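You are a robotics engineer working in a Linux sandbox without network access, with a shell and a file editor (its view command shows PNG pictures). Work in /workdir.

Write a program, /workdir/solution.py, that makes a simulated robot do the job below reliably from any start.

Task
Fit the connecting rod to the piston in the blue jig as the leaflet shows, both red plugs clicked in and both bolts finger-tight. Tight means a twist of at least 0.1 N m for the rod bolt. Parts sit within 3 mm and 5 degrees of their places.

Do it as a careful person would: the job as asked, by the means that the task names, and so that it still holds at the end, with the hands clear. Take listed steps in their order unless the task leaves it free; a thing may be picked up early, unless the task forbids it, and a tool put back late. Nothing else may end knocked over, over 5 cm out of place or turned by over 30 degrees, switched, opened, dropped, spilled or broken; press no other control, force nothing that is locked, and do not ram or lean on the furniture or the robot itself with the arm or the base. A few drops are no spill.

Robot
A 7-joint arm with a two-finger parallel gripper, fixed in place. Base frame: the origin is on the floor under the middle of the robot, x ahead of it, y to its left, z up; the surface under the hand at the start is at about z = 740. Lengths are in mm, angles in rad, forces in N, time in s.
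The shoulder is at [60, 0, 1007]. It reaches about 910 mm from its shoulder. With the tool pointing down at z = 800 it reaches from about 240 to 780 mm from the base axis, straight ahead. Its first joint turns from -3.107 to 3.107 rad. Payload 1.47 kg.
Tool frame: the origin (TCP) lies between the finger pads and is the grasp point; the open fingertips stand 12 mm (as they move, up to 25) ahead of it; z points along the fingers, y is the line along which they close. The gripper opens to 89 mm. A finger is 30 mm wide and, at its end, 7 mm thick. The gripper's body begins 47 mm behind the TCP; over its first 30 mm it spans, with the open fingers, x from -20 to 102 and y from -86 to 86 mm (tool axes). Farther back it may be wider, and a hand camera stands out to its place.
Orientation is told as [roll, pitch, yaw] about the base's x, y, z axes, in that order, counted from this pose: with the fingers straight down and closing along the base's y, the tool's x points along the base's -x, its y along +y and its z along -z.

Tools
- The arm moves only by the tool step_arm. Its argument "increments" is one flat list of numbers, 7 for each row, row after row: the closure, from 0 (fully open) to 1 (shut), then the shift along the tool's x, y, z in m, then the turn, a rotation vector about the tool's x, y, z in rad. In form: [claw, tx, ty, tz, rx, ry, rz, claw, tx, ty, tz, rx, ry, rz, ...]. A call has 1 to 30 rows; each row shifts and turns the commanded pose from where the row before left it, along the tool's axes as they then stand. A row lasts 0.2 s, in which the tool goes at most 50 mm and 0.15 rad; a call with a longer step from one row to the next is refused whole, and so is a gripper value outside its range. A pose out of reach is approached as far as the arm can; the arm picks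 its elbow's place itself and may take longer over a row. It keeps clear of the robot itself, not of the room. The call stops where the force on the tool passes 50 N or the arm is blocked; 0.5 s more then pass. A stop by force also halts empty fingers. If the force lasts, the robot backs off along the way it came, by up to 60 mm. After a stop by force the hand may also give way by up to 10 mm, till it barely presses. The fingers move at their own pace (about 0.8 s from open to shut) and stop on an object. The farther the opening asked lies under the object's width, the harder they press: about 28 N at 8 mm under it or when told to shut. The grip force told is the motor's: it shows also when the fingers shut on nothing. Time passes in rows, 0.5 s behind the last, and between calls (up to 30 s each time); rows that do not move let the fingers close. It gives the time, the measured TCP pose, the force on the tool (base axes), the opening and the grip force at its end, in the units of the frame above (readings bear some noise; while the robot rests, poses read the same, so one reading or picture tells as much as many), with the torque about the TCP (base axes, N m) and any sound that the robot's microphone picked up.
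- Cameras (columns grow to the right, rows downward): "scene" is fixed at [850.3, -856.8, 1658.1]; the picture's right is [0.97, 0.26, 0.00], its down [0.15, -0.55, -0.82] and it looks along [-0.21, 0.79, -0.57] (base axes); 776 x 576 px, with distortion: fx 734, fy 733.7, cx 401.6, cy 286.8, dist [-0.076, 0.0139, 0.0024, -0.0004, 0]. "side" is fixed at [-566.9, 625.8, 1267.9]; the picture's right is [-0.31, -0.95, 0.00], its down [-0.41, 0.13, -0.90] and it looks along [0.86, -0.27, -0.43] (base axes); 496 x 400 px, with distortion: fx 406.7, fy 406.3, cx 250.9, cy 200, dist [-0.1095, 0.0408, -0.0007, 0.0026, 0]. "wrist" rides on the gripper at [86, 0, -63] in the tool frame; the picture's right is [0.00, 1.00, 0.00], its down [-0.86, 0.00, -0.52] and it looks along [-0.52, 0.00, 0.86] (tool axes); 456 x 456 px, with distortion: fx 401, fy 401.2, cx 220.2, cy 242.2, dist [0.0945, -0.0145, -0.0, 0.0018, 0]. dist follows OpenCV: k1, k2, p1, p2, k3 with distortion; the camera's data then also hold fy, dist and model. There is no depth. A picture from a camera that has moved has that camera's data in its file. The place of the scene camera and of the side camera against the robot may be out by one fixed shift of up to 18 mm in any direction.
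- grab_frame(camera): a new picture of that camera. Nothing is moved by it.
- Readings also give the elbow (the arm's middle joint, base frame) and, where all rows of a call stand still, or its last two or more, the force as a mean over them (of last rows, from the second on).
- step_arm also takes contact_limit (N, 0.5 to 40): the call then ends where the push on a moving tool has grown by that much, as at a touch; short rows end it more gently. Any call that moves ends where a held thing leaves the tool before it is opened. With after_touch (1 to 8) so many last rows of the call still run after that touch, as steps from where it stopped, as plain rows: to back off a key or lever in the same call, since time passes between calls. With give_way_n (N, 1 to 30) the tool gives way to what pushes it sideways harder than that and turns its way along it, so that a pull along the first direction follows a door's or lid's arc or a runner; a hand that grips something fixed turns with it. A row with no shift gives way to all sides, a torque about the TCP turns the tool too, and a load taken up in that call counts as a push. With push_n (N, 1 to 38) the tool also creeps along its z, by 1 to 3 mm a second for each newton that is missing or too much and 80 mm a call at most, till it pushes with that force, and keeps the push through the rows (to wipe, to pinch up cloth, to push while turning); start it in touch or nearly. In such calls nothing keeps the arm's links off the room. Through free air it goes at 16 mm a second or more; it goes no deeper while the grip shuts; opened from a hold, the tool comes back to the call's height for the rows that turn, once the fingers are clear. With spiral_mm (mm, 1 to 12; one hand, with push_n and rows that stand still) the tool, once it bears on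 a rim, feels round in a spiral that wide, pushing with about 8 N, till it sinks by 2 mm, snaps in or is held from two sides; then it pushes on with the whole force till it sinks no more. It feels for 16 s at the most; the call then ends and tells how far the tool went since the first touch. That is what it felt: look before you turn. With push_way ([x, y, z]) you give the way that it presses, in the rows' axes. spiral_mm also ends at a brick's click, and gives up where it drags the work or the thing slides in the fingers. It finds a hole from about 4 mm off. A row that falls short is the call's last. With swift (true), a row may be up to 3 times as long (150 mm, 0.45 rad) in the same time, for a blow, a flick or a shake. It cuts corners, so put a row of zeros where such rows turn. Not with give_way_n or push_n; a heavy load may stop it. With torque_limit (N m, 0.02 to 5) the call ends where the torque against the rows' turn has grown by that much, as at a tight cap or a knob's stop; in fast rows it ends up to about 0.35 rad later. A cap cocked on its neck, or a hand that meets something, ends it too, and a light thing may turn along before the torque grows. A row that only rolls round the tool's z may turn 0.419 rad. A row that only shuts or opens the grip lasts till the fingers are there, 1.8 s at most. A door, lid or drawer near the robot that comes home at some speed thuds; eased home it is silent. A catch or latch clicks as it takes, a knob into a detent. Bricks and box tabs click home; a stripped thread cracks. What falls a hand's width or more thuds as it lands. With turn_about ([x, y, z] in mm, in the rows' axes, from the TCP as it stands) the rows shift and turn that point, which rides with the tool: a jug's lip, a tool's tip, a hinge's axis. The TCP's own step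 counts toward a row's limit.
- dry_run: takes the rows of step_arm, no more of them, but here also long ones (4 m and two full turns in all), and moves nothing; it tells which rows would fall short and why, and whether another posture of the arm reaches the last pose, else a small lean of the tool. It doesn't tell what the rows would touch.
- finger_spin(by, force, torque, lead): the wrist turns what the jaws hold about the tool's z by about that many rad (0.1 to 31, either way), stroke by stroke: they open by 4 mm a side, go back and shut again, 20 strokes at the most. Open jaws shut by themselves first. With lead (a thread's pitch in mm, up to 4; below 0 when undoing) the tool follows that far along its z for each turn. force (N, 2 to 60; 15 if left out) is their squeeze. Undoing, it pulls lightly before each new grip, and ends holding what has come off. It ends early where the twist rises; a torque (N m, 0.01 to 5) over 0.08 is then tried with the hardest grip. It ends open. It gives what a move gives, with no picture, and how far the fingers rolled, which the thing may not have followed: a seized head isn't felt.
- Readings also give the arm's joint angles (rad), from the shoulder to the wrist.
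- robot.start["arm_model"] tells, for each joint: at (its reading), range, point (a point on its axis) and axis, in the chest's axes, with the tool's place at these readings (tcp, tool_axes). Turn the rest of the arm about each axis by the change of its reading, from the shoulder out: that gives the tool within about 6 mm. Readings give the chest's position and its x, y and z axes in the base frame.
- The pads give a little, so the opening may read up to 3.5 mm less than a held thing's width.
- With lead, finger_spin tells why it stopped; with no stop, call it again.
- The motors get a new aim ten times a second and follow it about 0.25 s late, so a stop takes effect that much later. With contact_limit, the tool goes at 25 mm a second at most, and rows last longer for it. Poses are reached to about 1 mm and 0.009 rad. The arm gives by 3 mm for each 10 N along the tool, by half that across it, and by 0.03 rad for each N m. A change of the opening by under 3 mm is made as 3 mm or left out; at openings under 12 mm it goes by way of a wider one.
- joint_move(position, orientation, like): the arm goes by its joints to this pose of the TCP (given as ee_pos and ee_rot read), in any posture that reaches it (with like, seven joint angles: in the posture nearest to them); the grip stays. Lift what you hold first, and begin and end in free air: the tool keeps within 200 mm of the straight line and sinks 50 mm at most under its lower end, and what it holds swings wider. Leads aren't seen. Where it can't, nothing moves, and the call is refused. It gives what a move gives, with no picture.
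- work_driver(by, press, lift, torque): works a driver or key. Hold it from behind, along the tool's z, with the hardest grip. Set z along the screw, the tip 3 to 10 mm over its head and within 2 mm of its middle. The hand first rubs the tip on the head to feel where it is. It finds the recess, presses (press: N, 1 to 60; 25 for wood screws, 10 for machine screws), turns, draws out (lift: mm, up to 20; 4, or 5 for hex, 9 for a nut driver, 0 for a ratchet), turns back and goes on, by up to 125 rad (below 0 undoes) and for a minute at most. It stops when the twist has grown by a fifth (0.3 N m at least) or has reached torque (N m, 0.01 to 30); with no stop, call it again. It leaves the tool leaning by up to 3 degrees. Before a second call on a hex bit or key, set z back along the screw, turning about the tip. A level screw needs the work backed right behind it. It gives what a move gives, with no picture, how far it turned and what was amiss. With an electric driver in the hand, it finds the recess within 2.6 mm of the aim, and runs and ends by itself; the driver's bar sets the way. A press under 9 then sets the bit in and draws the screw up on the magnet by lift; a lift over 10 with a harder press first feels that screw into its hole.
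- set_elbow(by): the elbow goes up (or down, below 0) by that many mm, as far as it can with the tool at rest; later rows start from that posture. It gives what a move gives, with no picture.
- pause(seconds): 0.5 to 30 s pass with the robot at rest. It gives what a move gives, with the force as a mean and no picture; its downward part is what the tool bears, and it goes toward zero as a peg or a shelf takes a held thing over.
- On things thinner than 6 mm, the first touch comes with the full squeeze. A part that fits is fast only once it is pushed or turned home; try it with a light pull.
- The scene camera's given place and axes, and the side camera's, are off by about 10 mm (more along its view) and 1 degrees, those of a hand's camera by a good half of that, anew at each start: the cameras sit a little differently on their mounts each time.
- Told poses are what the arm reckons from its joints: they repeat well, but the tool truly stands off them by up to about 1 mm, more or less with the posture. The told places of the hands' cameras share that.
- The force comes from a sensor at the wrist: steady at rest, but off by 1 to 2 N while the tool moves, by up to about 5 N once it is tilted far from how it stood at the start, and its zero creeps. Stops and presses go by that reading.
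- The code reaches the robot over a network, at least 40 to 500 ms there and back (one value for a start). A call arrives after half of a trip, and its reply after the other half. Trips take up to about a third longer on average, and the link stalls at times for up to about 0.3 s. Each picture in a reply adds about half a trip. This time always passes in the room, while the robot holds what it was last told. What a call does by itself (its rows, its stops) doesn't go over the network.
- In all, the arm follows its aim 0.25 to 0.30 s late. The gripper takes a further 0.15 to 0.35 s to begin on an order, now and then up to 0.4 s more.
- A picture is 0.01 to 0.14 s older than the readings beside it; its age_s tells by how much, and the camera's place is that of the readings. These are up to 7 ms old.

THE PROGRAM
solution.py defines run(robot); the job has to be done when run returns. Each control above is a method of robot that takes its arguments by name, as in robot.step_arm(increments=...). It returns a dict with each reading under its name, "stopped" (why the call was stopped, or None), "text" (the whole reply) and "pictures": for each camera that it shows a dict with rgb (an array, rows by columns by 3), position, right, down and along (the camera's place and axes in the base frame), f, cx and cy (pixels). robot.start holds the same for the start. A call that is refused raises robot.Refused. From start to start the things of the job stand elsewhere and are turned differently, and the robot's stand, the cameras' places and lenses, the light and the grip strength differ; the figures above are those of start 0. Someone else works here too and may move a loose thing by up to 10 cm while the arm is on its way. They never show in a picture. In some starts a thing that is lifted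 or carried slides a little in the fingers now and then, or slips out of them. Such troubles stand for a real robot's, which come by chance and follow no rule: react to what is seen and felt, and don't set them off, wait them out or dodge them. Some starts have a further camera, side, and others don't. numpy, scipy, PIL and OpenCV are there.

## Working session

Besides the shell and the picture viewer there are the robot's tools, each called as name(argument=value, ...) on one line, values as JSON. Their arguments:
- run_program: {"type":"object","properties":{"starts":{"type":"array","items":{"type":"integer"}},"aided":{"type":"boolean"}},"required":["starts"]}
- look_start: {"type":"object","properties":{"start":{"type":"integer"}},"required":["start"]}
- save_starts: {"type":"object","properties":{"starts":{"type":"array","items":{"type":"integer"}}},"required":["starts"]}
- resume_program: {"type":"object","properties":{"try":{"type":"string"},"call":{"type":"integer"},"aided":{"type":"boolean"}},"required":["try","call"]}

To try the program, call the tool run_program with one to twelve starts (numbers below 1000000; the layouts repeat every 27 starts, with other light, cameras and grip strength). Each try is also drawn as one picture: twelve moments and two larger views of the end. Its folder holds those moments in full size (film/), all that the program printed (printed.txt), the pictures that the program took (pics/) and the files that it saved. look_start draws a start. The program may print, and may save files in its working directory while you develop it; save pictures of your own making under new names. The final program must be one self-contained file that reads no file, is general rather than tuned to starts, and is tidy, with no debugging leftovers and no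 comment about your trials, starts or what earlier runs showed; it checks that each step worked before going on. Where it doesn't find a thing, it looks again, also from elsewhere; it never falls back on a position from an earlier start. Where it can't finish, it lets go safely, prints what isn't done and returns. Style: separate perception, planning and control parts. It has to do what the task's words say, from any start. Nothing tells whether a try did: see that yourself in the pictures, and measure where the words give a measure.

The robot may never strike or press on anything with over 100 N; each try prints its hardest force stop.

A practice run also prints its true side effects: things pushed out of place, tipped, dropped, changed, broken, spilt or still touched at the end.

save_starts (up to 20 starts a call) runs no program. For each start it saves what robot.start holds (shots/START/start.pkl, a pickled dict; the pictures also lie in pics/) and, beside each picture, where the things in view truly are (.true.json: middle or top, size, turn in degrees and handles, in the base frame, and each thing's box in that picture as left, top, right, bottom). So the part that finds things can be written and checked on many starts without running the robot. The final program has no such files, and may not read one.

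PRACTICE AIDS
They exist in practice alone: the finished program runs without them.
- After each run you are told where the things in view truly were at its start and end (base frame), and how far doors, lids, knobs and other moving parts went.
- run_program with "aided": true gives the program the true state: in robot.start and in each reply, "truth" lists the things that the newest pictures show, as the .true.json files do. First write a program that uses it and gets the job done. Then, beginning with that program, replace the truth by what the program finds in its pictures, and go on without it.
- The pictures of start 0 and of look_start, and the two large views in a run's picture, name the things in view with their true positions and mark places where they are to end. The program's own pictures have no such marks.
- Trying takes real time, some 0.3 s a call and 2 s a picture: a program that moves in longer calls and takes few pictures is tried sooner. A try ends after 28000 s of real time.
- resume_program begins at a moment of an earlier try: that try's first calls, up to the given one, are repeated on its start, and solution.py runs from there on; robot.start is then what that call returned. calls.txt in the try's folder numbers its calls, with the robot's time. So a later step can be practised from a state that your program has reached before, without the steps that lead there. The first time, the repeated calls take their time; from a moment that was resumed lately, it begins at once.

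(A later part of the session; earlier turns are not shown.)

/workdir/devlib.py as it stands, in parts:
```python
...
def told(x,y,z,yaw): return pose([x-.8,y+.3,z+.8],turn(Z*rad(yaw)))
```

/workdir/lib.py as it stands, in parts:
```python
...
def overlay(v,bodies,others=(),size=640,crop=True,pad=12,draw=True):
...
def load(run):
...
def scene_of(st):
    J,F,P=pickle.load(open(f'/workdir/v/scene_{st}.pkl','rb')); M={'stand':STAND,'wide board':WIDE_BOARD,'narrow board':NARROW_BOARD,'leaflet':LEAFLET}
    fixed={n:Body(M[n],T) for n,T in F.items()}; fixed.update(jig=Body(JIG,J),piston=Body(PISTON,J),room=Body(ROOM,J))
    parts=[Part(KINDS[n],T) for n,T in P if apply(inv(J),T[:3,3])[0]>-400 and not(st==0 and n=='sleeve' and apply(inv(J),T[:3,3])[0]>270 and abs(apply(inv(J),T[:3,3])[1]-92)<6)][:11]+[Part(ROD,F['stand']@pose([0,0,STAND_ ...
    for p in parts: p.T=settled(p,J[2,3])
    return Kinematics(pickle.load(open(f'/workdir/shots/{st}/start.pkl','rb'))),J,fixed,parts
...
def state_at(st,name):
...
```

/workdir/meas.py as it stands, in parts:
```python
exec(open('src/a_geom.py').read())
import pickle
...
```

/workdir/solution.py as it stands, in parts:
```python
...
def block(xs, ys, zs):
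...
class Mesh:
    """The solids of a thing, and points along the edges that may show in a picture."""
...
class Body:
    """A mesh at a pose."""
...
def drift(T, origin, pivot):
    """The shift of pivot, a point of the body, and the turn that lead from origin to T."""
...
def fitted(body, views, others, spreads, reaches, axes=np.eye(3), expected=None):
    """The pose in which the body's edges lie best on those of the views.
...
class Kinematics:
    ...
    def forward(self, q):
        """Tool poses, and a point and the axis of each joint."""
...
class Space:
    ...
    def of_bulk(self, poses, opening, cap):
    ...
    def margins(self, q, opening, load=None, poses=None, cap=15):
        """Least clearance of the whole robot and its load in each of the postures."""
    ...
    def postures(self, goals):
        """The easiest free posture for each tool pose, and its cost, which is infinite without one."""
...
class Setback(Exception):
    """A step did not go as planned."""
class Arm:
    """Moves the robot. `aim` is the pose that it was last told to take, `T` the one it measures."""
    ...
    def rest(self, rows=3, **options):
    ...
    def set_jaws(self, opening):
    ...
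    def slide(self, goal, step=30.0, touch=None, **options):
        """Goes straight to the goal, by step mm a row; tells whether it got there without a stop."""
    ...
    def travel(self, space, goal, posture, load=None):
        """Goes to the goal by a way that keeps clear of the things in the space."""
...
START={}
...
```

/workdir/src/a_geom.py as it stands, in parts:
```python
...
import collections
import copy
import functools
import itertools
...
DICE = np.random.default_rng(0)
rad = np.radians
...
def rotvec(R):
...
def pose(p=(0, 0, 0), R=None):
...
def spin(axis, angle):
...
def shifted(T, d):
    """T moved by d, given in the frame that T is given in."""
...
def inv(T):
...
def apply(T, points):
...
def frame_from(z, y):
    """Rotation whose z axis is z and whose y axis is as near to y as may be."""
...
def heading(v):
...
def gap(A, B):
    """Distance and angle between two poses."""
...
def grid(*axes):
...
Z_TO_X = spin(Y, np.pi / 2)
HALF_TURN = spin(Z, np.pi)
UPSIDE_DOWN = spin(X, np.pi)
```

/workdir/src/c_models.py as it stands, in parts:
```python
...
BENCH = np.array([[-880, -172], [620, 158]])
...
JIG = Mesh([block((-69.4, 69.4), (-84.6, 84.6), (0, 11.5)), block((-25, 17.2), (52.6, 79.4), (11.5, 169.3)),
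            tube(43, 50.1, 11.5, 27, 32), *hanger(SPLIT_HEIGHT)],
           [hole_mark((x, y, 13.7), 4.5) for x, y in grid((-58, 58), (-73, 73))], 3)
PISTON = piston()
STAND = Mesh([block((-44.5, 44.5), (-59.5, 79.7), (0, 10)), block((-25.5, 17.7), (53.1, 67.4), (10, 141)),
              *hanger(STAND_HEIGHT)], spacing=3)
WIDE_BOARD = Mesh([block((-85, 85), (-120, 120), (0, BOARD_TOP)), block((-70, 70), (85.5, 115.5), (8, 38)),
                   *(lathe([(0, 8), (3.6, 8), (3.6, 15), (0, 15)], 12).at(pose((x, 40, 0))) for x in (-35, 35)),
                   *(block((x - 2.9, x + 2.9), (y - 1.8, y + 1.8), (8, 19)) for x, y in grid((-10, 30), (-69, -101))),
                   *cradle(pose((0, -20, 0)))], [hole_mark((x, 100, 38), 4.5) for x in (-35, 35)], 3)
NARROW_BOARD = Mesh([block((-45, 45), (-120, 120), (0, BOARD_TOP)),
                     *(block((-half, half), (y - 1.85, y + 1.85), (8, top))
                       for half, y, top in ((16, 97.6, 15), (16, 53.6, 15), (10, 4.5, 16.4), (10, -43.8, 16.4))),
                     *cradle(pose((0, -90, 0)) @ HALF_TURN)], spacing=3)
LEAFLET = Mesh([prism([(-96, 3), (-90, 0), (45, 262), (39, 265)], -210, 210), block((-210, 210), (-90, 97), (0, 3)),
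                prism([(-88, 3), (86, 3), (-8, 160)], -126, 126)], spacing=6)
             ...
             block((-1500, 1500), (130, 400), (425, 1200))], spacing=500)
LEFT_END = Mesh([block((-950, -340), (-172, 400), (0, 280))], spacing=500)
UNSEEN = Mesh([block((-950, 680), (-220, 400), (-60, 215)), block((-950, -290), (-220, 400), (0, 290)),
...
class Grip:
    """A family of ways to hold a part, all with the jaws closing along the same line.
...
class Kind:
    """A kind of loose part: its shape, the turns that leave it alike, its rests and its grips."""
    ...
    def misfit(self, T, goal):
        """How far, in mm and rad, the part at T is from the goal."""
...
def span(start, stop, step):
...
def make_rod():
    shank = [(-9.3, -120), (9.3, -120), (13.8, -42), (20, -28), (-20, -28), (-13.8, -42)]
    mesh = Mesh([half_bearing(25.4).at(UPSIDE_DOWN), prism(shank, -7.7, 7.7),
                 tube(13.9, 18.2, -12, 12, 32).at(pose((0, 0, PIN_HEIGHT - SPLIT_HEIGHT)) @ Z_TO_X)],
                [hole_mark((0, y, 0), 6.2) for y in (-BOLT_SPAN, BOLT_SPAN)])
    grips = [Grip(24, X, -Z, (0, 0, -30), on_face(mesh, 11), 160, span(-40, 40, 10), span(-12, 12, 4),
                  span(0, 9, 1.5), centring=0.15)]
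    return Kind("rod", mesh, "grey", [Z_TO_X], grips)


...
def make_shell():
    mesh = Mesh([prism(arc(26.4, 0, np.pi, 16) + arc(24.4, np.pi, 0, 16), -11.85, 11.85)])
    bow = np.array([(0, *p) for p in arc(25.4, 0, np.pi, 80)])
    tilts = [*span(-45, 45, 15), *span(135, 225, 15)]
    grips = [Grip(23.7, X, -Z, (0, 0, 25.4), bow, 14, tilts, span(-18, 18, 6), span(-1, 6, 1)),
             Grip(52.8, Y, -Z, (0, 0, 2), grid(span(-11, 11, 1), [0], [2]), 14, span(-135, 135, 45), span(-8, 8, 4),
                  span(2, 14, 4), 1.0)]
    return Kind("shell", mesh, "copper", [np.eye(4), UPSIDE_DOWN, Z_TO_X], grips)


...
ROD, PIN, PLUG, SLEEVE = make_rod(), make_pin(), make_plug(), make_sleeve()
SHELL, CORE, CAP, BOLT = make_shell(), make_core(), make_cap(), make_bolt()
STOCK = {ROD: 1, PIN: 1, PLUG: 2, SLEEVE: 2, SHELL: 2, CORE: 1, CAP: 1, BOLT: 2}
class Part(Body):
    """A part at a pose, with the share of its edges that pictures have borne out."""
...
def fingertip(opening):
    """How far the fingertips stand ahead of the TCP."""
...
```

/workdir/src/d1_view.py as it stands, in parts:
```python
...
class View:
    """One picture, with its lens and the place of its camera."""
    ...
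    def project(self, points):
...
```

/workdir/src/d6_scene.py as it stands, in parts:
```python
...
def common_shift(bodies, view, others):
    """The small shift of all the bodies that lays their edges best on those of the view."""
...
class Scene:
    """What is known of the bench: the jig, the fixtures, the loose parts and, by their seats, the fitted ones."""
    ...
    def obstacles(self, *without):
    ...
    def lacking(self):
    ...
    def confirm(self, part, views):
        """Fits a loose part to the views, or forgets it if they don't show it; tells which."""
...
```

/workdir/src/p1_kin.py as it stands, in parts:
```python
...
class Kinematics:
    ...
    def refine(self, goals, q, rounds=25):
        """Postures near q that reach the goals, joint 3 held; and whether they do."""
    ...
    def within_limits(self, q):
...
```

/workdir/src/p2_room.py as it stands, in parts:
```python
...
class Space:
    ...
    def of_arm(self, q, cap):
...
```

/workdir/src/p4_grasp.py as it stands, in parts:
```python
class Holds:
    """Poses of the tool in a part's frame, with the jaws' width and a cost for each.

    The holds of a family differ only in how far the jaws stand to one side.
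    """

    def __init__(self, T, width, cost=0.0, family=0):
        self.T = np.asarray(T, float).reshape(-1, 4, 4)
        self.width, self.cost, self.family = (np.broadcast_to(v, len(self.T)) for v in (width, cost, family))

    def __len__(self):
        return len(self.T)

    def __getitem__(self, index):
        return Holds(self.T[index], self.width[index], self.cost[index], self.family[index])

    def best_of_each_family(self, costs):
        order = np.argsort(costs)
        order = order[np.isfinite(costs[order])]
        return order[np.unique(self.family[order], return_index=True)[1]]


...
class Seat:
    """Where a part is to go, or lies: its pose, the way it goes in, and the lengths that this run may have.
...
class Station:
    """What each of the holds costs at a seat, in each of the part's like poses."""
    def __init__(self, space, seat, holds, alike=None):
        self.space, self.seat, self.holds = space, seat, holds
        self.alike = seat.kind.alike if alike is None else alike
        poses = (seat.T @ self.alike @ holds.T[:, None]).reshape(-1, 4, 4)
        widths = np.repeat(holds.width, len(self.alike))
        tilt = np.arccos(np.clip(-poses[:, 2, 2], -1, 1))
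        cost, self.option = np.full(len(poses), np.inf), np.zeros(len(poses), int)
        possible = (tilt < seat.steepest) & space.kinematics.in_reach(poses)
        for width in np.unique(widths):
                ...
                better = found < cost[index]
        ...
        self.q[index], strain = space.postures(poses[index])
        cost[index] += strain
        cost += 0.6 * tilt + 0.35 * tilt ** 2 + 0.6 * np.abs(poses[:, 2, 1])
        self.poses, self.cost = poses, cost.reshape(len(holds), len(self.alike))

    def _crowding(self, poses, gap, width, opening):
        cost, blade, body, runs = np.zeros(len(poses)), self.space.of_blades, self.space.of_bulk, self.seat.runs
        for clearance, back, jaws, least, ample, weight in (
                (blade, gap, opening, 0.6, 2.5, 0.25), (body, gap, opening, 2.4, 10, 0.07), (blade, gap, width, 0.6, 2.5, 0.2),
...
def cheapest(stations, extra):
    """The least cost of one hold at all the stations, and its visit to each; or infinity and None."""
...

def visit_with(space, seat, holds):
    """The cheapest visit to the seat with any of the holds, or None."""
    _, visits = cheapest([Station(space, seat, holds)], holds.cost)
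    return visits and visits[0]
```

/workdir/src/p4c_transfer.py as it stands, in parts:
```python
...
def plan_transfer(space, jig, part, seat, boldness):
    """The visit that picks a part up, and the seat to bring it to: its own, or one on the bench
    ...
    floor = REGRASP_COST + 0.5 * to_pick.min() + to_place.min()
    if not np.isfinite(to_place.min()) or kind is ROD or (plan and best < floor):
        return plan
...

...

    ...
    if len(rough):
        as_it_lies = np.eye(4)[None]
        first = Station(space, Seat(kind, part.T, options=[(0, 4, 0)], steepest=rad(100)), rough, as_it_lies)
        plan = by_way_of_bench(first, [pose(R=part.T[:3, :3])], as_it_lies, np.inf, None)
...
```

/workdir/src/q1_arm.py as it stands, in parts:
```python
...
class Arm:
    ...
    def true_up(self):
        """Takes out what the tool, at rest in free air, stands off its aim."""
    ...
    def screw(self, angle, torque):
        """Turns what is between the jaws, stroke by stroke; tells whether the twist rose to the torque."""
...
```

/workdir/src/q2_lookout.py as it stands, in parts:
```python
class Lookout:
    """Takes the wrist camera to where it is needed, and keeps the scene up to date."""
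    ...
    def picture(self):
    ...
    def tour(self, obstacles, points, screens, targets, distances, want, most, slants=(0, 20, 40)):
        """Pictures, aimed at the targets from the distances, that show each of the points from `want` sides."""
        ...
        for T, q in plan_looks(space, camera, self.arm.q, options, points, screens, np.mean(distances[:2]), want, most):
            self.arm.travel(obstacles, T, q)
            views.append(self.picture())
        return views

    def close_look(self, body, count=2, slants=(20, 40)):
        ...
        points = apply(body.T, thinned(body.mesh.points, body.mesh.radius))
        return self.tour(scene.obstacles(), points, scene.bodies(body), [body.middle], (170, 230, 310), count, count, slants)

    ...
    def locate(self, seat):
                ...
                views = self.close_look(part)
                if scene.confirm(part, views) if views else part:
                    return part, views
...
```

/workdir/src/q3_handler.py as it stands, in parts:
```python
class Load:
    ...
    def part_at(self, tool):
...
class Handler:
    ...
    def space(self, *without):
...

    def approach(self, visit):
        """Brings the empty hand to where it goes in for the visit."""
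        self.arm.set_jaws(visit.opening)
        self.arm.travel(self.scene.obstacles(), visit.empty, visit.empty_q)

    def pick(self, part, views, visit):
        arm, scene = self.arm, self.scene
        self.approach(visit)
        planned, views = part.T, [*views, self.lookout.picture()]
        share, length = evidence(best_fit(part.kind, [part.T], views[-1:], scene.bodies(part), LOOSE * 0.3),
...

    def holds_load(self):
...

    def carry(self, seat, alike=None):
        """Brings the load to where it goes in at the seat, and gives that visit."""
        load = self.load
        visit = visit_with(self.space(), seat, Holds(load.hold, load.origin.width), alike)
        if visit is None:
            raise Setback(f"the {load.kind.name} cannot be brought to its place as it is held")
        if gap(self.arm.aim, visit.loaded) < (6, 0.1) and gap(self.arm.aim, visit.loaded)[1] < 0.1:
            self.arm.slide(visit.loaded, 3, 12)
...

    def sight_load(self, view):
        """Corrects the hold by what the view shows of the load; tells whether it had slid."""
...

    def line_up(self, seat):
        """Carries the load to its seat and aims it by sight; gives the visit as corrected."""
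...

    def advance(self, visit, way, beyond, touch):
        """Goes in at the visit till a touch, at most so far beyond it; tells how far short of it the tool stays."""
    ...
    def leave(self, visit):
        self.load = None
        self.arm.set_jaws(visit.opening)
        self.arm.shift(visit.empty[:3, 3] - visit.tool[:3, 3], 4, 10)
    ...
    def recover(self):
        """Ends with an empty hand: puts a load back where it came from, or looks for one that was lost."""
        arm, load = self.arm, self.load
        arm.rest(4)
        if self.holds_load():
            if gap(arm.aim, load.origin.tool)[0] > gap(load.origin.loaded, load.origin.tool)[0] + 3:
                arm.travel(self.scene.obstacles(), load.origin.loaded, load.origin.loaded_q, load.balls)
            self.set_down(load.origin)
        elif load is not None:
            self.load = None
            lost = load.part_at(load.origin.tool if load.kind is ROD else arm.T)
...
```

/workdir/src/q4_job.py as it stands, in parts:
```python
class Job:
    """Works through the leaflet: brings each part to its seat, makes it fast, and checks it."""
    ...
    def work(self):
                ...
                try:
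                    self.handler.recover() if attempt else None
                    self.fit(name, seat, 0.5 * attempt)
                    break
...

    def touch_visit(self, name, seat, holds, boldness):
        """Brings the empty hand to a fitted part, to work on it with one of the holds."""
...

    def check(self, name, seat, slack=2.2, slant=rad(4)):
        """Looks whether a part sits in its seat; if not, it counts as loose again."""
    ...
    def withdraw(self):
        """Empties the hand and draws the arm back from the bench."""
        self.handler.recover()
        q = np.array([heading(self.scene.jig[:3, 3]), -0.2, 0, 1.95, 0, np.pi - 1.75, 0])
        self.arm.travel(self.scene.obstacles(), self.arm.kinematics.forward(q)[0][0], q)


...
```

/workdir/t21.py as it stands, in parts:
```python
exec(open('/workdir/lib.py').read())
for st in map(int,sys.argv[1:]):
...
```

```bash
cd /workdir; python - <<'E'
s=open('lib.py').read()
s=s.replace("""and not(st==0 and n=='sleeve' and apply(inv(J),T[:3,3])[0]>270 and abs(apply(inv(J),T[:3,3])[1]-92)<6)]""","and apply(inv(J),T[:3,3])[0]<610]")
open('lib.py','w').write(s)
s=open('src/c_models.py').read()
s=s.replace('''LEFT_END = ''','''LOW_THINGS = Mesh([block(BENCH[:, 0], BENCH[:, 1], (0, 62))], spacing=500)
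LEFT_END = ''')
s=s.replace('''             Grip(52.8, Y, -Z, (0, 0, 2), grid(span(-11, 11, 1), [0], [2]), 14, span(-135, 135, 45), span(-8, 8, 4),
                  span(2, 14, 4), 1.0)]''','''             Grip(52.8, Y, -Z, (0, 0, 4), grid(span(-11, 11, 1), [0], [4]), 10, span(-135, 135, 45), span(-16, 16, 4),
                  span(2, 14, 3), 1.0)]''')
open('src/c_models.py','w').write(s)
s=open('src/p4_grasp.py').read()
s=s.replace('''def visit_with(space, seat, holds):''','''def visit_with(space, seat, holds, alike=None):''').replace("cheapest([Station(space, seat, holds)], holds.cost)","cheapest([Station(space, seat, holds, alike)], holds.cost)")
s=s.replace('''class Holds:''','''AS_IT_IS = np.eye(4)[None]


class Holds:''')
open('src/p4_grasp.py','w').write(s)
s=open('src/p4c_transfer.py').read()
s=s.replace("        as_it_lies = np.eye(4)[None]\n","").replace("as_it_lies","AS_IT_IS")
open('src/p4c_transfer.py','w').write(s)
s=open('src/p5_seats.py').read()
s=s.rstrip('\n')+'''


def edge_on(point, tilt, opening, side=1):
    """The tool, tilted about y, with the fingertips' edge that is away from the camera on the point."""
    R = frame_from((math.sin(tilt), 0, -math.cos(tilt)), side * Y)
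    return pose(point - R @ [-15.4 * bool(tilt), 0, fingertip(opening)], R)


def pin_pushes():
    """Poses, in the pin's frame, in which the fingertips push on its left end and fit into the piston's bore."""
    return Holds([inv(Z_TO_X) @ spin(X, rad(lean)) @ edge_on((-32, 0, -3), rad(35), 6) for lean in span(-75, 75, 15)], 6)


def shell_presses():
    """Poses, in the lower shell's frame, in which a fingertip bears on each of its ends."""
    return Holds([UPSIDE_DOWN @ half @ edge_on((0, 0, 0), rad(tilt), 42) for tilt in (0, 15, 30)
                  for half in (np.eye(4), HALF_TURN)], 42)


def bolt_turns(space, seat):
    """Poses, in a bolt's frame, with the jaws round its head and room for the hand to turn either way."""
    holds = Holds([spin(Z, rad(yaw)) @ edge_on((0, 0, 7.8), 0, 13) for yaw in span(0, 345, 15)], 26)
    q, costs = space.postures(seat.T @ holds.T)
    room = np.min([space.of_bulk(seat.T @ holds.T @ spin(Z, by), 26.0, 30) for by in span(-1, 1, 0.25)], axis=0)
    return Holds(holds.T, 26, 0.05 * (30 - room) + 0.5 * np.abs(q[:, 6]))[np.isfinite(costs) & (room > 3) & (np.abs(q[:, 6]) < 2)]


'''
s=s.replace("def edge_on(point, tilt, opening, side=1):","def edge_on(point, tilt, opening):").replace("side * Y)","Y)")
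open('src/p5_seats.py','w').write(s)
s=open('src/q2_lookout.py').read()
s=s.replace('''            self.arm.travel(obstacles, T, q)
            views.append(self.picture())
''','''            with contextlib.suppress(Setback):
                self.arm.travel(obstacles, T, q)
                views.append(self.picture())
''')
s=s.replace("                if scene.confirm(part, views) if views else part:","                if not views or scene.confirm(part, views):")
open('src/q2_lookout.py','w').write(s)
s=open('src/a_geom.py').read()
s=s.replace("import copy\n","import contextlib\nimport copy\n")
open('src/a_geom.py','w').write(s)
s=open('src/q3_handler.py').read()
s=s.replace('''    def approach(self, visit):
        """Brings the empty hand to where it goes in for the visit."""
        self.arm.set_jaws(visit.opening)
        self.arm.travel(self.scene.obstacles(), visit.empty, visit.empty_q)
''','''    def go_aloft(self):
        """Draws the arm back, high over the bench."""
        q = np.array([heading(self.scene.jig[:3, 3]), -0.3, 0, 1.9, 0, np.pi - 1.6, 0])
        self.arm.travel(self.scene.obstacles(), self.arm.kinematics.forward(q)[0][0], q)

    def approach(self, goal, posture, opening):
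        """Brings the empty hand to the goal, with the jaws at the opening."""
        arm = self.arm
        if abs(opening - arm.opening) > 1:
            if min(self.space().margins(arm.q[None], round(jaws, 0))[0]
                   for jaws in np.linspace(arm.opening, opening, 5)[1:]) < 3:
                self.go_aloft()
            arm.set_jaws(opening)
        arm.travel(self.scene.obstacles(), goal, posture)
''')
s=s.replace("        self.approach(visit)\n","        self.approach(visit.empty, visit.empty_q, visit.opening)\n")
s=s.replace("def carry(self, seat, alike=None):","def carry(self, seat):").replace("Holds(load.hold, load.origin.width), alike)","Holds(load.hold, load.origin.width))")
s=s.replace("        if gap(self.arm.aim, visit.loaded) < (6, 0.1) and gap(self.arm.aim, visit.loaded)[1] < 0.1:","        if np.all(np.less(gap(self.arm.aim, visit.loaded), (6, 0.1))):")
open('src/q3_handler.py','w').write(s)
s=open('src/q4_job.py').read()
i=s.index("    def touch_visit("); j=s.index("    def check(")
s=s[:i]+'''    def reach_for(self, name, seat, holds, boldness):
        """Brings the empty hand to where it goes in to work on a fitted part with one of the holds."""
        holds.cost = holds.cost + boldness * DICE.random(len(holds))
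        visit = visit_with(self.handler.space(self.scene.fitted[name]), seat, holds, AS_IT_IS)
        if visit is None:
            raise Setback("the hand cannot get at it")
        self.handler.approach(visit.loaded, visit.loaded_q, visit.width)
        self.handler.aim_by_sight(visit, self.lookout.picture())
        return visit

    def push_home(self, name, seat, boldness):
        """Pushes the pin to the piston's middle with the fingertips."""
        pin = self.scene.fitted[name]
        run = gap(pin.T, seat.T)[0] + 12
        visit = self.reach_for(name, Seat(PIN, seat.T, seat.way, [run], [(3, 0, 0)]), pin_pushes(), boldness)
        short = self.handler.advance(visit, seat.way, 2.5, 20) + visit.gap
        pin.T = seat.short(max(short, 0))
        self.arm.shift(-seat.way * 16, 3, 20)
        if short > 2.8:
            raise Setback(f"it sticks {short:.0f} mm short of its place")

    def level(self, name, seat, boldness):
        """Presses both ends of the lower shell flush with the rod's split face."""
        visit = self.reach_for(name, Seat(SHELL, seat.T, -Z, [25], [(2, 0, 0)]), shell_presses(), boldness)
        self.handler.advance(visit, -Z, 5, 5)
        self.arm.slide(visit.loaded, 4, 10)

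    def tighten(self, name, seat, boldness):
        """Screws a bolt in with the fingers till it is tight."""
        arm, holds = self.arm, bolt_turns(self.handler.space(), seat)
        visit = self.reach_for(name, Seat(BOLT, seat.T, -Z, [35], [(0, 0, 0)]), holds, boldness)
        if self.handler.advance(visit, -Z, 0, 5) > 2:
            arm.slide(visit.loaded, 4, 10)
            raise Setback("the fingers do not get round its head")
        tight = any(arm.screw(12, self.TIGHT) for _ in range(4))
        arm.set_jaws(visit.width)
        arm.shift(Z * 35, 4, 10)
        if not tight:
            raise Setback("it does not get tight")

'''+s[j:]
s=s.replace("                    self.handler.recover() if attempt else None\n","                    self.handler.recover()\n")
s=s.replace('''        q = np.array([heading(self.scene.jig[:3, 3]), -0.2, 0, 1.95, 0, np.pi - 1.75, 0])
        self.arm.travel(self.scene.obstacles(), self.arm.kinematics.forward(q)[0][0], q)
''','''        self.handler.go_aloft()
''')
s=s.replace("def check(self, name, seat, slack=2.2, slant=rad(4)):","def check(self, name, seat, slack=2.4, slant=rad(7)):")
open('src/q4_job.py','w').write(s)
s=open('src/q3_handler.py').read()
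i=s.index("    def line_up("); j=s.index("    def advance(")
s=s[:i]+'''    def aim_by_sight(self, visit, view):
        """Moves the visit by as much as the view shows the jig to be off, and trues the hand up for it."""
        scene = self.scene
        marks = [scene.jig_body, scene.piston, *(part for part in scene.fitted.values() if part.kind in (ROD, CAP))]
        shift = common_shift(marks, view, scene.bodies() + ([self.load.part_at(view.tool)] if self.load else []))
        visit.tool, visit.loaded, visit.empty = (shifted(T, shift) for T in (visit.tool, visit.loaded, visit.empty))
        self.arm.true_up()

    def line_up(self, seat):
        """Carries the load to its seat, and gives the visit as corrected by sight."""
        visit = self.carry(seat)
        view = self.lookout.picture()
        if self.sight_load(view):
            visit = self.carry(seat)
            view = self.lookout.picture()
        self.aim_by_sight(visit, view)
        return visit

'''+s[j:]
s=s.replace('''        arm, load = self.arm, self.load
        arm.rest(4)
        if self.holds_load():''','''        arm, load = self.arm, self.load
        if load is None:
            return
        arm.rest(4)
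        if self.holds_load():''').replace("        elif load is not None:\n            self.load = None","        else:\n            self.load = None")
open('src/q3_handler.py','w').write(s)
E
cat > dev.py <<'E'


# ---- development only ----
import pickle,json,time,traceback,sys
LOG=open('log.txt','w'); SHOTS=[]; G={'J':np.eye(4),'calls':0,'clock':0,'depth':0}; START={}; T00=time.time()
np.set_printoptions(precision=2,suppress=True,linewidth=170)
def L(*a): print('  '*G['depth']+' '.join(map(str,a)),file=LOG,flush=True)
def rel(J,T):
    D=inv(J)@T; return '%s r%s'%(D[:3,3].round(1),np.degrees(rotvec(D[:3,:3])).round(1))
def at(p): return apply(inv(G['J']),p).round(1)
def desc(T):
    D=inv(G['J'])@T; return '%s tilt %.0f lean %.0f cam %.0f'%(D[:3,3].round(1),np.degrees(np.arccos(np.clip(-D[2,2],-1,1))),np.degrees(np.arcsin(D[2,1])),np.degrees(heading(D[:3,0])))
def pdesc(p): return '%s %s z%s %.2f'%(p.kind.name,at(p.T[:3,3]),(G['J'][:3,:3].T@p.T[:3,2]).round(2),p.share)
def wrap(owner,name,after=None,before=None,nest=False):
    f=getattr(owner,name) if owner else globals()[name]
    def g(*a,**k):
        pre=before(*a,**k) if before else None
        G['depth']+=nest; t=time.process_time()
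        try: r=f(*a,**k)
        finally: G['depth']-=nest
        G['dt']=time.process_time()-t
        if after: after(r,pre,*a,**k)
        return r
    setattr(owner,name,g) if owner else globals().__setitem__(name,g)
def shot(v,_,arm,mount):
    f=sys._getframe(2); tag=[]
    while f and len(tag)<2:
        if f.f_code.co_name not in('picture','<listcomp>','g','tour','close_look'): tag.append(f.f_code.co_name)
        f=f.f_back
    v.tag='%d %s'%(len(SHOTS),' '.join(tag)); v.n=len(SHOTS)
    SHOTS.append(dict(jpg=cv2.imencode('.png',v.rgb)[1],lens=dict(f=v.focal[0],fy=v.focal[1],cx=v.centre[0],cy=v.centre[1],dist=v.dist,position=v.told[:3,3],right=v.told[:3,0],down=v.told[:3,1],along=v.told[:3,2]),tag=v.tag,tool=v.tool,opening=v.opening,mount=mount,truth=G.get('truth'),call=G['calls'],
        bodies=[(next(k for k,m in MESHES.items() if m is b.mesh),b.T) for b in G['lookout'].scene.bodies()] if G.get('lookout') and G['lookout'].scene else [], load=G.get('handler') and G['handler'].load and (G['handler'].load.kind.name,G['handler'].load.hold)))
MESHES={'jig':JIG,'piston':PISTON,'stand':STAND,'wide':WIDE_BOARD,'narrow':NARROW_BOARD,'leaflet':LEAFLET,**{k.name:k.mesh for k in STOCK}}
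def N(): return '[c%d p%d]'%(G['calls'],len(SHOTS)-1)
def st(a): return '%s F%s op %.1f %s'%(at(a.T[:3,3]),(a.force@G['J'][:3,:3]).round(1),a.opening,(a.stopped or '').split(': ')[-1][:45])
wrap(Arm,'picture',shot)
def noted(r,_,a,reply):
    G['clock']=reply.get('clock',0)
    for l in reply.get('text','').split('\n'):
        if l.startswith('heard'): L('***',l,N())
wrap(Arm,'_note',noted)
wrap(Arm,'slide',lambda r,_,a,goal,step,touch: r or L('touch',touch,st(a),'to go %.1f'%gap(a.T,goal)[0],N()))
wrap(Arm,'feel_in',lambda r,p,a,way,f,s: L('spiral',f,s,'moved',((a.T[:3,3]-p)@G['J'][:3,:3]).round(1),st(a),N()),lambda a,*k:a.T[:3,3])
wrap(Arm,'screw',lambda r,_,a,*k: L('screw',r,G.get('rolled'),st(a),N()))
wrap(Arm,'true_up',lambda r,p,a: (p[0]>.8 or p[1]>.012) and L('true_up %.1f %.3f -> %.1f %.3f'%(*p,*gap(a.T,a.aim))),lambda a:gap(a.T,a.aim))
wrap(Router,'route',lambda r,_,*a: (r is None or G['dt']>1.5) and L('route',''.join('L' if l[2] else 'J' for l in r) if r else None,'%.0fs'%G['dt']))
wrap(Lookout,'__init__',lambda r,_,s,a: G.update(lookout=s)); wrap(Handler,'__init__',lambda r,_,s,*a: G.update(handler=s))
wrap(Scene,'__init__',lambda r,_,s,jig: G.update(J=jig))
wrap(None,'calibrated',lambda r,_,m,j,V,*a: L('cal',rel(j,r[1]),'mount',rel(np.eye(4),r[0]),len(V)))
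wrap(Scene,'chart_fixtures',lambda r,_,s,V: L('fixtures',*['%s %s'%(k,at(b.T[:3,3]).round()[:2]) for k,b in s.fixtures.items()],'%.0fs'%G['dt']))
wrap(Scene,'review',lambda r,p,s,V: L('review',len(V),'new:','; '.join(pdesc(x) for x in s.loose if x not in p),'doubts',[at(x).round()[:2].tolist() for x in r],'lacking',[k.name for k in s.lacking()],'%.0fs'%G['dt'],N()),lambda s,V:list(s.loose),True)
wrap(Scene,'confirm',lambda r,p,s,part,V: L('confirm',r,pdesc(part),'by %.1f mm %.1f deg'%tuple(np.array(part.kind.misfit(p,part.T))*[1,57.3]),N()),lambda s,part,V:part.T)
wrap(Lookout,'search',None,lambda s,k,around=None: L('search',k.name,None if around is None else at(around)),True)
wrap(None,'plan_transfer',lambda r,_,sp,j,part,seat,b: L('plan',r and (desc(r[0].tool),'w %.1f op %.0f'%(r[0].width,r[0].opening),'' if r[1] is seat else 'STAGE %s'%at(r[1].T[:3,3])),'%.0fs'%G['dt']))
wrap(Handler,'pick',lambda r,p,h,part,V,v: L('picked op %.1f F%s refit %.1f mm %.1f deg bias'%(h.arm.opening,h.arm.force.round(1),*np.array(part.kind.misfit(p,part.T))*[1,57.3]),drift(h.load.bias@inv(h.load.hold),inv(h.load.hold),part.mesh.middle).round(2),N()),lambda h,part,*a:part.T)
wrap(Handler,'carry',lambda v,_,h,seat: L('carried',desc(v.tool),'gap',v.gap,'op',v.opening,N()))
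wrap(None,'between_pads',lambda r,_,part,view,*a: L('pads %.2f'%r.share,(drift(inv(view.tool)@r.T,inv(view.tool)@part.T,part.mesh.middle)*[1,1,1,57.3,57.3,57.3]).round(1)[::2][:2],'%.1f deg'%(57.3*drift(inv(view.tool)@r.T,inv(view.tool)@part.T,part.mesh.middle)[4]),'p%d'%view.n))
wrap(None,'common_shift',lambda r,*a: L('jig seen',(r@G['J'][:3,:3]).round(1)))
wrap(Handler,'advance',lambda r,_,h,*a: L('advanced short %.1f'%r,st(h.arm),N()))
wrap(Handler,'leave',lambda r,_,h,*a: L('left',st(h.arm),N()))
wrap(Handler,'recover',None,lambda h: h.load and L('recover',st(h.arm),N()))
def bf(r,_,kind,starts,views,*a,**k):
    if sys._getframe(2).f_code.co_name=='check': L('check %.2f'%r.share,rel(pose(starts[0][:3,3],G['J'][:3,:3]),pose(r.T[:3,3],r.T[:3,:3]@starts[0][:3,:3].T@G['J'][:3,:3])),N())
wrap(None,'best_fit',bf)
def fitting(j,name,seat,b):
    G['depth']=0; L('==',name,b,N(),'clock %.0f real %.0f cpu %.0f'%(G['clock'],time.time()-T00,time.process_time()))
    pickle.dump(dict(state=snapshot(j)),open('state_%d.pkl'%G['calls'],'wb'))
def snapshot(j):
    s=j.scene; P=lambda p:(p.kind.name,p.T,p.share)
    return dict(jig=s.jig,white=s.white,mount=j.lookout.mount,fixtures={k:b.T for k,b in s.fixtures.items()},loose=[P(p) for p in s.loose],fitted={k:P(p) for k,p in s.fitted.items()},to_do=list(j.to_do),aim=j.arm.aim,asked=j.arm.asked,start=START)
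wrap(Job,'fit',None,fitting,True)
wrap(Setback,'__init__',lambda r,_,s,*a: L('!!!',*a,N()))
_run=run
def run(robot):
    START.update({k:v for k,v in robot.start.items() if k!='pictures'}); G['truth']=robot.start.get('truth')
    def spy(f):
        def g(**k):
            G['calls']+=1; r=f(**k); G['truth']=r.get('truth',G['truth']); G['rolled']=r.get('fingers rolled'); return r
        return g
    for n in('step_arm','joint_move','grab_frame','finger_spin'): setattr(robot,n,spy(getattr(robot,n)))
    try:
        if 'RESUME' not in globals(): _run(robot)
        else:
            S=pickle.load(open(RESUME,'rb'))['state']; START.update(S['start']); K={k.name:k for k in STOCK}; G['calls']=int(RESUME.split('_')[-1][:-4])
            r=robot.pause(seconds=.5); robot.start={**S['start'],**r,'pictures':robot.grab_frame(camera='wrist')['pictures']}
            def P(n,T,share): p=Part(K[n],T); p.share=share; return p
            arm=Arm(robot); arm.aim,arm.asked=S['aim'],S['asked']; lo=Lookout(arm); lo.mount=S['mount']; lo.camera.T=lo.camera.told@lo.mount; s=lo.scene=Scene(S['jig']); s.white=S['white']
            s.fixtures={k:Body(MESHES[k.split()[0]],T) for k,T in S['fixtures'].items()}; s.loose=[P(*p) for p in S['loose']]; s.fitted={k:P(*p) for k,p in S['fitted'].items()}
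            job=Job(arm,lo); job.to_do={k:v for k,v in job.to_do.items() if k in S['to_do'][:STEPS]}; job.work(); job.withdraw(); print('left',list(job.to_do))
    except Exception: L(traceback.format_exc()); raise
    finally:
        G['depth']=0; L('end',N(),'clock %.0f real %.0f cpu %.0f'%(G['clock'],time.time()-T00,time.process_time()))
        pickle.dump(dict(shots=SHOTS,start=START,jig=G['J'],mount=G['lookout'].mount),open('shots.pkl','wb'))
E
cat > mk.sh <<'E'
# mk.sh [RUN CALL [STEPS]] : dev build, optionally resuming from a saved state
cat src/*.py dev.py > solution.py
if [ -n "$1" ]; then echo "RESUME='$(ls -d /workdir/runs/$1*/state_$2.pkl | tail -1)'; STEPS=${3:-20}" >> solution.py; fi
python -m pyflakes solution.py 2>/dev/null | head
E
sh mk.sh; python -c "exec(open('solution.py').read())"; cat v/plan_?.txt | grep -c .; cat v/plan_?.txt | grep "NO\|LOOP"
```

```text
96
0 lower shell LOOP
5 front bolt [81.  6.  7.] NO PLAN 24.6
```

run_program(starts=[1], aided=true)

```text
start 1: the program ran to its end; ended at 1888 s after 1021 calls; force stops 0; side effects: none; picture: runs/032_start1/film.png
truly, at the start (base frame, mm): connecting rod middle [687.0, -236.0, 831.0], turned -75.0 degrees; rod bearing cap middle [507.0, -143.0, 757.0], turned -137.0 degrees; bare piston middle [636.0, -90.0, 790.0], turned -90.0 degrees; gudgeon pin middle [584.0, 182.0, 761.0], turned -88.0 degrees; bearing shell middle [753.0, -464.0, 753.0], turned 173.0 degrees; bearing shell middle [678.0, -453.0, 753.0], turned -98.0 degrees; yellow transit core middle [604.0, -482.0, 768.0], turned 36.0 degrees; dowel sleeve middle [515.0, -11.0, 748.0], turned -128.0 degrees; dowel sleeve middle [516.0, 146.0, 756.0], turned -11.0 degrees; red pin plug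 middle [600.0, 108.0, 767.0], turned 79.0 degrees; red pin plug middle [520.0, -362.0, 767.0], turned 84.0 degrees; rod bolt middle [700.0, 167.0, 755.0], turned 76.0 degrees; rod bolt middle [671.0, 121.0, 755.0], turned 138.0 degrees; rod leaflet middle [623.0, 454.0, 873.0], turned -95.0 degrees
truly, at the end (base frame, mm): connecting rod middle [661.0, -302.0, 766.0], turned 33.0 degrees; rod bearing cap middle [507.0, -143.0, 757.0], turned -137.0 degrees; bare piston middle [636.0, -90.0, 790.0], turned -90.0 degrees; gudgeon pin middle [584.0, 182.0, 761.0], turned -88.0 degrees; bearing shell middle [753.0, -464.0, 753.0], turned 173.0 degrees; bearing shell middle [678.0, -453.0, 753.0], turned -98.0 degrees; yellow transit core middle [604.0, -482.0, 768.0], turned 36.0 degrees; dowel sleeve middle [515.0, -11.0, 748.0], turned -128.0 degrees; dowel sleeve middle [516.0, 146.0, 756.0], turned -11.0 degrees; red pin plug middle [600.0, 108.0, 767.0], turned 79.0 degrees; red pin plug middle [523.0, -361.0, 767.0], turned 84.0 degrees; rod bolt middle [700.0, 167.0, 755.0], turned 76.0 degrees; rod bolt middle [671.0, 121.0, 755.0], turned 138.0 degrees
rod: the arm was stopped on its way (stopped in row 8: the held thing left the tool; the commanded pose is now the measured one)
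rod: no rod is to be seen
rod: no rod is to be seen
rod: no rod is to be seen
rod: no rod is to be seen
rod: no rod is to be seen
rod: no rod is to be seen
Not done: rod, pin, right plug, left plug, rear sleeve, front sleeve, lower shell, core, upper shell, cap, rear bolt, front bolt.
```

```bash
cd /workdir; head -40 runs/032_start1/log.txt | cut -c1-330; tail -1 runs/032_start1/log.txt; tail -3 runs/032_start1/calls.txt | cut -c1-200
```

```text
cal [0.  1.3 1.7] r[ 0.2 -0.3 -0.3] mount [ 2.  -0.5 -1.2] r[-0.4 -0.2  0.1] 4
cal [-0.   0.1 -1.3] r[-0.   0.   0.4] mount [ 0.9 -0.7 -0.3] r[-0.3  0.1 -0.2] 20
fixtures stand [146.  51.] wide board [-200.  -16.] narrow board [273. -26.] leaflet [-545.  -13.] 4s
cal [-0.1 -0.1 -0.4] r[-0.  0.  0.] mount [ 1.  -0.4  0.1] r[-0.2  0.  -0.2] 25
fixtures stand [146.  51.] wide board [-200.  -16.] narrow board [273. -26.] leaflet [-545.  -13.] 3s
review 25 new: core [392.9 -31.8  27.6] z[-0.58  0.81 -0.  ] 0.53; plug [-201.5  -35.4   26.7] z[ 1.   -0.08 -0.  ] 0.42; plug [ 275.2 -116.    26.5] z[-1.   -0.02  0.01] 0.46; pin [-272.   -52.3   21.9] z[-1.   -0.04  0.  ] 0.43; cap [  53.  -129.3    0.2] z[0. 0. 1.] 0.62; sleeve [ -79.5 -121.     8.3] z[0. 0. 1.] 0.56; sleeve
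== rod 0.0 [c91 p24] clock 137 real 124 cpu 48
  confirm True rod [146.3  50.5 167.8] z[ 0. -0.  1.] 0.54 by 0.5 mm 0.1 deg [c100 p26]
  plan ('[146.3  50.5 161.3] tilt 0 lean 0 cam -75', 'w 24.0 op 37', '') 1s
  true_up 1.3 0.001 -> 1.3 0.001
  pads 0.62 [-0.1 -0. ] -0.1 deg p28
  picked op 24.1 F[ 0.1  0.6 -3.8] refit 0.4 mm 0.3 deg bias [-0.11  0.18 -0.02 -0.   -0.   -0.  ] [c113 p28]
  touch 12 [165.   48.3 253.5] F[ 0.1 -0.6  0.8] op 0.0 the held thing left the tool; the commanded p to go 47.5 [c114 p28]
  !!! the arm was stopped on its way (stopped in row 8: the held thing left the tool; the commanded pose is now the measured one) [c114 p28]
recover [165.   48.3 253.5] F[ 0.1 -0.6  0.8] op 0.0 the held thing left the tool; the commanded p [c114 p28]
== rod 0.5 [c115 p28] clock 208 real 163 cpu 50
  confirm False rod [146.   50.9 168.7] z[-0.  0.  1.] 0.00 by 0.0 mm 0.0 deg [c123 p30]
  search rod [146.2  50.8  92. ]
      confirm True shell [364.   41.7  -0.5] z[0. 0. 1.] 0.38 by 1.6 mm 0.3 deg [c151 p36]
    review 6 new:  doubts [[60.0, -76.0], [252.0, -118.0], [279.0, 35.0]] lacking ['rod'] 6s [c151 p36]
      confirm True cap [  53.  -129.3    0.2] z[0. 0. 1.] 0.54 by 0.1 mm 0.1 deg [c163 p39]
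    review 3 new:  doubts [[-57.0, -73.0], [57.0, -73.0], [123.0, -22.0]] lacking ['rod'] 8s [c163 p39]
      confirm True plug [ 275.  -116.4   27.1] z[-1.   -0.02  0.  ] 0.46 by 0.7 mm 0.5 deg [c173 p42]
    review 3 new:  doubts [] lacking ['rod'] 0s [c173 p42]
      confirm True shell [363.2  41.9  -0.5] z[0. 0. 1.] 0.58 by 0.8 mm 0.3 deg [c183 p45]
      confirm True shell [374.5 117.1  25.8] z[-0. -0. -1.] 0.57 by 0.6 mm 0.2 deg [c183 p45]
    review 3 new:  doubts [[171.0, 47.0]] lacking ['rod'] 2s [c183 p45]
  search rod None
    fixtures stand [146.  51.] wide board [-200.  -16.] narrow board [274. -26.] leaflet [-544.  -13.] 3s
      confirm True core [393.3 -32.1  27.6] z[-0.59  0.81 -0.  ] 0.49 by 0.5 mm 0.5 deg [c239 p61]
      confirm True plug [-201.5  -35.6   27. ] z[ 1.   -0.08 -0.  ] 0.46 by 0.4 mm 0.2 deg [c239 p61]
      confirm True plug [ 275.3 -116.1   26.5] z[-1.   -0.02  0.01] 0.44 by 0.8 mm 0.4 deg [c239 p61]
      confirm True pin [-272.1  -52.2   21.9] z[-1.   -0.03  0.  ] 0.43 by 0.1 mm 0.4 deg [c239 p61]
      confirm True cap [  53.1 -129.     0.2] z[0. 0. 1.] 0.59 by 0.4 mm 0.0 deg [c239 p61]
      confirm True sleeve [ -79.6 -121.1    8.3] z[0. 0. 1.] 0.57 by 0.2 mm 0.0 deg [c239 p61]
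      confirm True sleeve [-236.3 -119.8   15.5] z[-0.03  0.08  1.  ] 0.52 by 1.1 mm 6.4 deg [c239 p61]
      confirm True bolt [-202.3   45.5   16.4] z[0.67 0.73 0.12] 0.49 by 0.3 mm 0.0 deg [c239 p61]
      confirm True shell [363.4  42.5  -0.5] z[0. 0. 1.] 0.59 by 0.6 mm 0.1 deg [c239 p61]
      confirm True bolt [-244.5   61.    16.4] z[ 0.96 -0.25  0.12] 0.39 by 0.2 mm 0.2 deg [c239 p61]
      confirm True shell [374.6 117.7  25.8] z[-0. -0. -1.] 0.56 by 0.6 mm 0.1 deg [c239 p61]
end [c1021 p243] clock 1888 real 1390 cpu 416
1019 1875.0 s grab_frame
1020 1885.4 s joint_move
1021 1887.7 s joint_move
```

```bash
cd /workdir; cat > pics.py <<'E'
# pics.py RUN n n n ... [-o] : montage of program pictures (with -o: model overlay; -z: zoom on load/last body)
exec(open('/workdir/lib.py').read())
a=[x for x in sys.argv[2:] if x[0]!='-']; fl=[x for x in sys.argv[2:] if x[0]=='-']
f=sorted(glob.glob(f'/workdir/runs/{sys.argv[1]}*/shots.pkl'))[-1]; d=pickle.load(open(f,'rb')); ims=[]
M={'jig':JIG,'piston':PISTON,'stand':STAND,'wide':WIDE_BOARD,'narrow':NARROW_BOARD,'leaflet':LEAFLET,**{k.name:k.mesh for k in STOCK}}
for n in a:
    s=d['shots'][int(n)]; v=View({**s['lens'],'rgb':cv2.imdecode(s['jpg'],1)},s['tool'],s['opening']); v.T=v.told@s['mount']
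    B=[Body(M[k],T) for k,T in s['bodies']]+([Body(M[s['load'][0]],v.tool@inv(s['load'][1]))] if s['load'] else [])
    z=[x[2:] for x in fl if x.startswith('-z')]
    if z:
        c=[b for b in B if b.mesh is M[z[0]]]; b=min(c,key=lambda b:np.linalg.norm(v.project(b.middle)-v.centre))
        im=overlay(v,[b],[x for x in B if x is not b]+v.fingers,size=400,pad=30,draw='-o' in fl)
    else: im=overlay(v,B,v.fingers,size=456,crop=False,draw='-o' in fl)
    cv2.putText(im,s['tag'],(4,14),0,.45,(0,255,255),1); ims.append(im)
w=min(len(ims),3 if len(ims) in(5,6,9) else 4)
while len(ims)%w: ims.append(ims[0]*0)
if os.path.exists('v/a.png'): os.remove('v/a.png')
cv2.imwrite('v/a.png',np.vstack([np.hstack(ims[i:i+w]) for i in range(0,len(ims),w)]))
E
export OMP_NUM_THREADS=1; python pics.py 032 31 33 35
```

```text
(no output)
```

View /workdir/v/a.png

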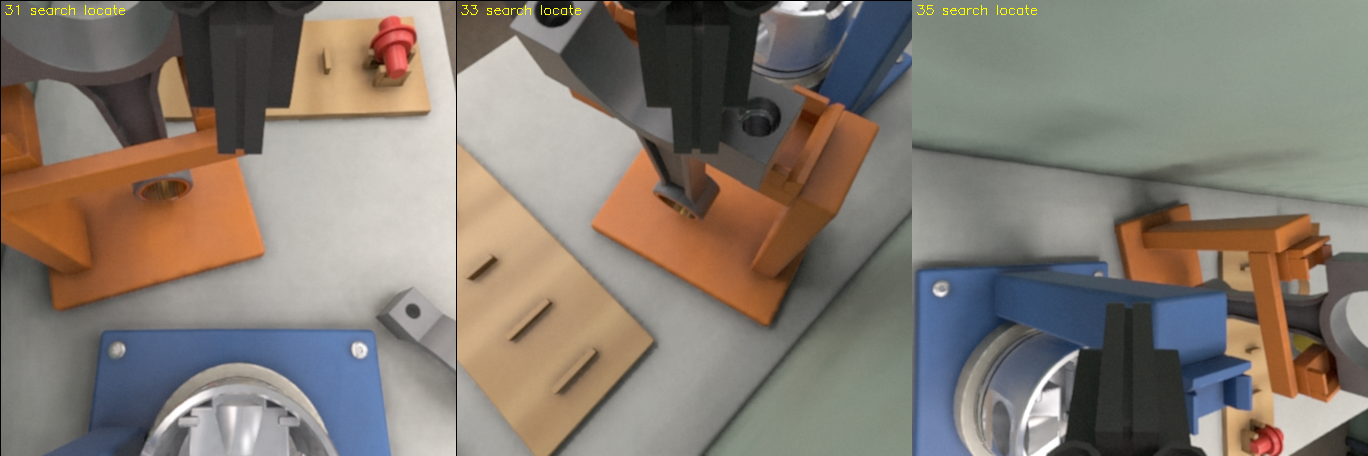

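```bash
cd /workdir; python - <<'E'
s=open('src/c_models.py').read()
s=s.replace('''                  span(0, 9, 1.5), centring=0.15)]
    return Kind("rod"''','''                  span(0, 9, 1.5), centring=0.15),
             Grip(27.5, Y, -X, (0, 0, -62), grid(span(-6, 6, 2), [0], span(-75, -47, 2)), 60, span(-60, 30, 15),
                  span(-16, 16, 4), span(2, 14, 3), 2.5)]
    return Kind("rod"''')
open('src/c_models.py','w').write(s)
s=open('src/p4_grasp.py').read()
s=s.replace('''        cost[index] += strain
''','''        cost[index] += strain
        if seat.runs[0] > 100:
            ends = poses[index]
            ends[:, :3, 3] -= seat.runs[0] * seat.way
            q, reached = space.kinematics.refine(ends, self.q[index])
            cost[index] += 1.5 * (~reached | ~space.kinematics.within_limits(q) | (space.of_arm(q, 5) < 3))
''')
open('src/p4_grasp.py','w').write(s)
s=open('src/p4c_transfer.py').read()
s=s.replace("    if not np.isfinite(to_place.min()) or kind is ROD or (plan and best < floor):","    if not np.isfinite(to_place.min()) or (plan and (best < floor or kind is ROD)):")
open('src/p4c_transfer.py','w').write(s)
s=open('src/q2_lookout.py').read()
s=s.replace("""        return self.tour(scene.obstacles(), points, scene.bodies(body), [body.middle], (170, 230, 310), count, count, slants)""",
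"""        distances = np.array([170, 230, 310]) + max(body.mesh.radius - 35, 0)
        return self.tour(scene.obstacles(), points, scene.bodies(body), [body.middle], distances, count, count, slants)""")
open('src/q2_lookout.py','w').write(s)
s=open('dev.py').read()
s=s.replace("""wrap(Setback,'__init__',lambda r,_,s,*a: L('!!!',*a,N()))""","""def setback(r,_,s,*a):
    L('!!!',*a,N()); G['fails']=G.get('fails',0)+1
    if 'is to be seen' in a[0] or G['fails']>14: raise SystemError('dev stop')
wrap(Setback,'__init__',setback)""")
s=s.replace("    except Exception: L(traceback.format_exc()); raise\n","    except SystemError: print('dev stop')\n    except Exception: L(traceback.format_exc()); raise\n")
open('dev.py','w').write(s)
E
sh mk.sh; export OMP_NUM_THREADS=1; python - <<'E'
exec(open('/workdir/lib.py').read())
for st in (0,1,4,16,17,18):
    jig,sp,part,seat=state_at(st,'rod'); v,s=plan_transfer(sp,jig,part,seat,0); w=visit_with(sp,seat,Holds(v.hold,v.width))
    print(st,desc(v.tool,jig),v.width,round(gap(v.tool,v.loaded)[0]),round(gap(w.tool,w.loaded)[0]))
E
cat v/plan_?.txt | grep -c .; cat v/plan_?.txt | grep "NO\|LOOP"
```

```text
0 tilt  0 lean   0 cam   98 24.0 165 155
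1 tilt  0 lean   0 cam  -75 24.0 60 155
4 tilt  0 lean   0 cam   81 24.0 165 155
16 tilt  0 lean  -0 cam  -92 24.0 165 155
17 tilt  0 lean  -0 cam  -77 24.0 165 155
18 tilt  0 lean   0 cam   96 24.0 60 155
398
0 lower shell LOOP
8 rear sleeve [ 54. 125.   8.] NO PLAN 16.9
12 front bolt [-238.  131.    6.] NO PLAN 16.4
16 front bolt [82. 28.  7.] NO PLAN 24.3
18 front sleeve [  9. 112.   8.] NO PLAN 19.7
5 front bolt [81.  6.  7.] NO PLAN 24.6
9 front bolt [138. 141.   7.] NO PLAN 10.7
13 rear sleeve [ 44. 115.   8.] NO PLAN 14.0
15 front sleeve [ -3. 131.   7.] NO PLAN 14.7
```

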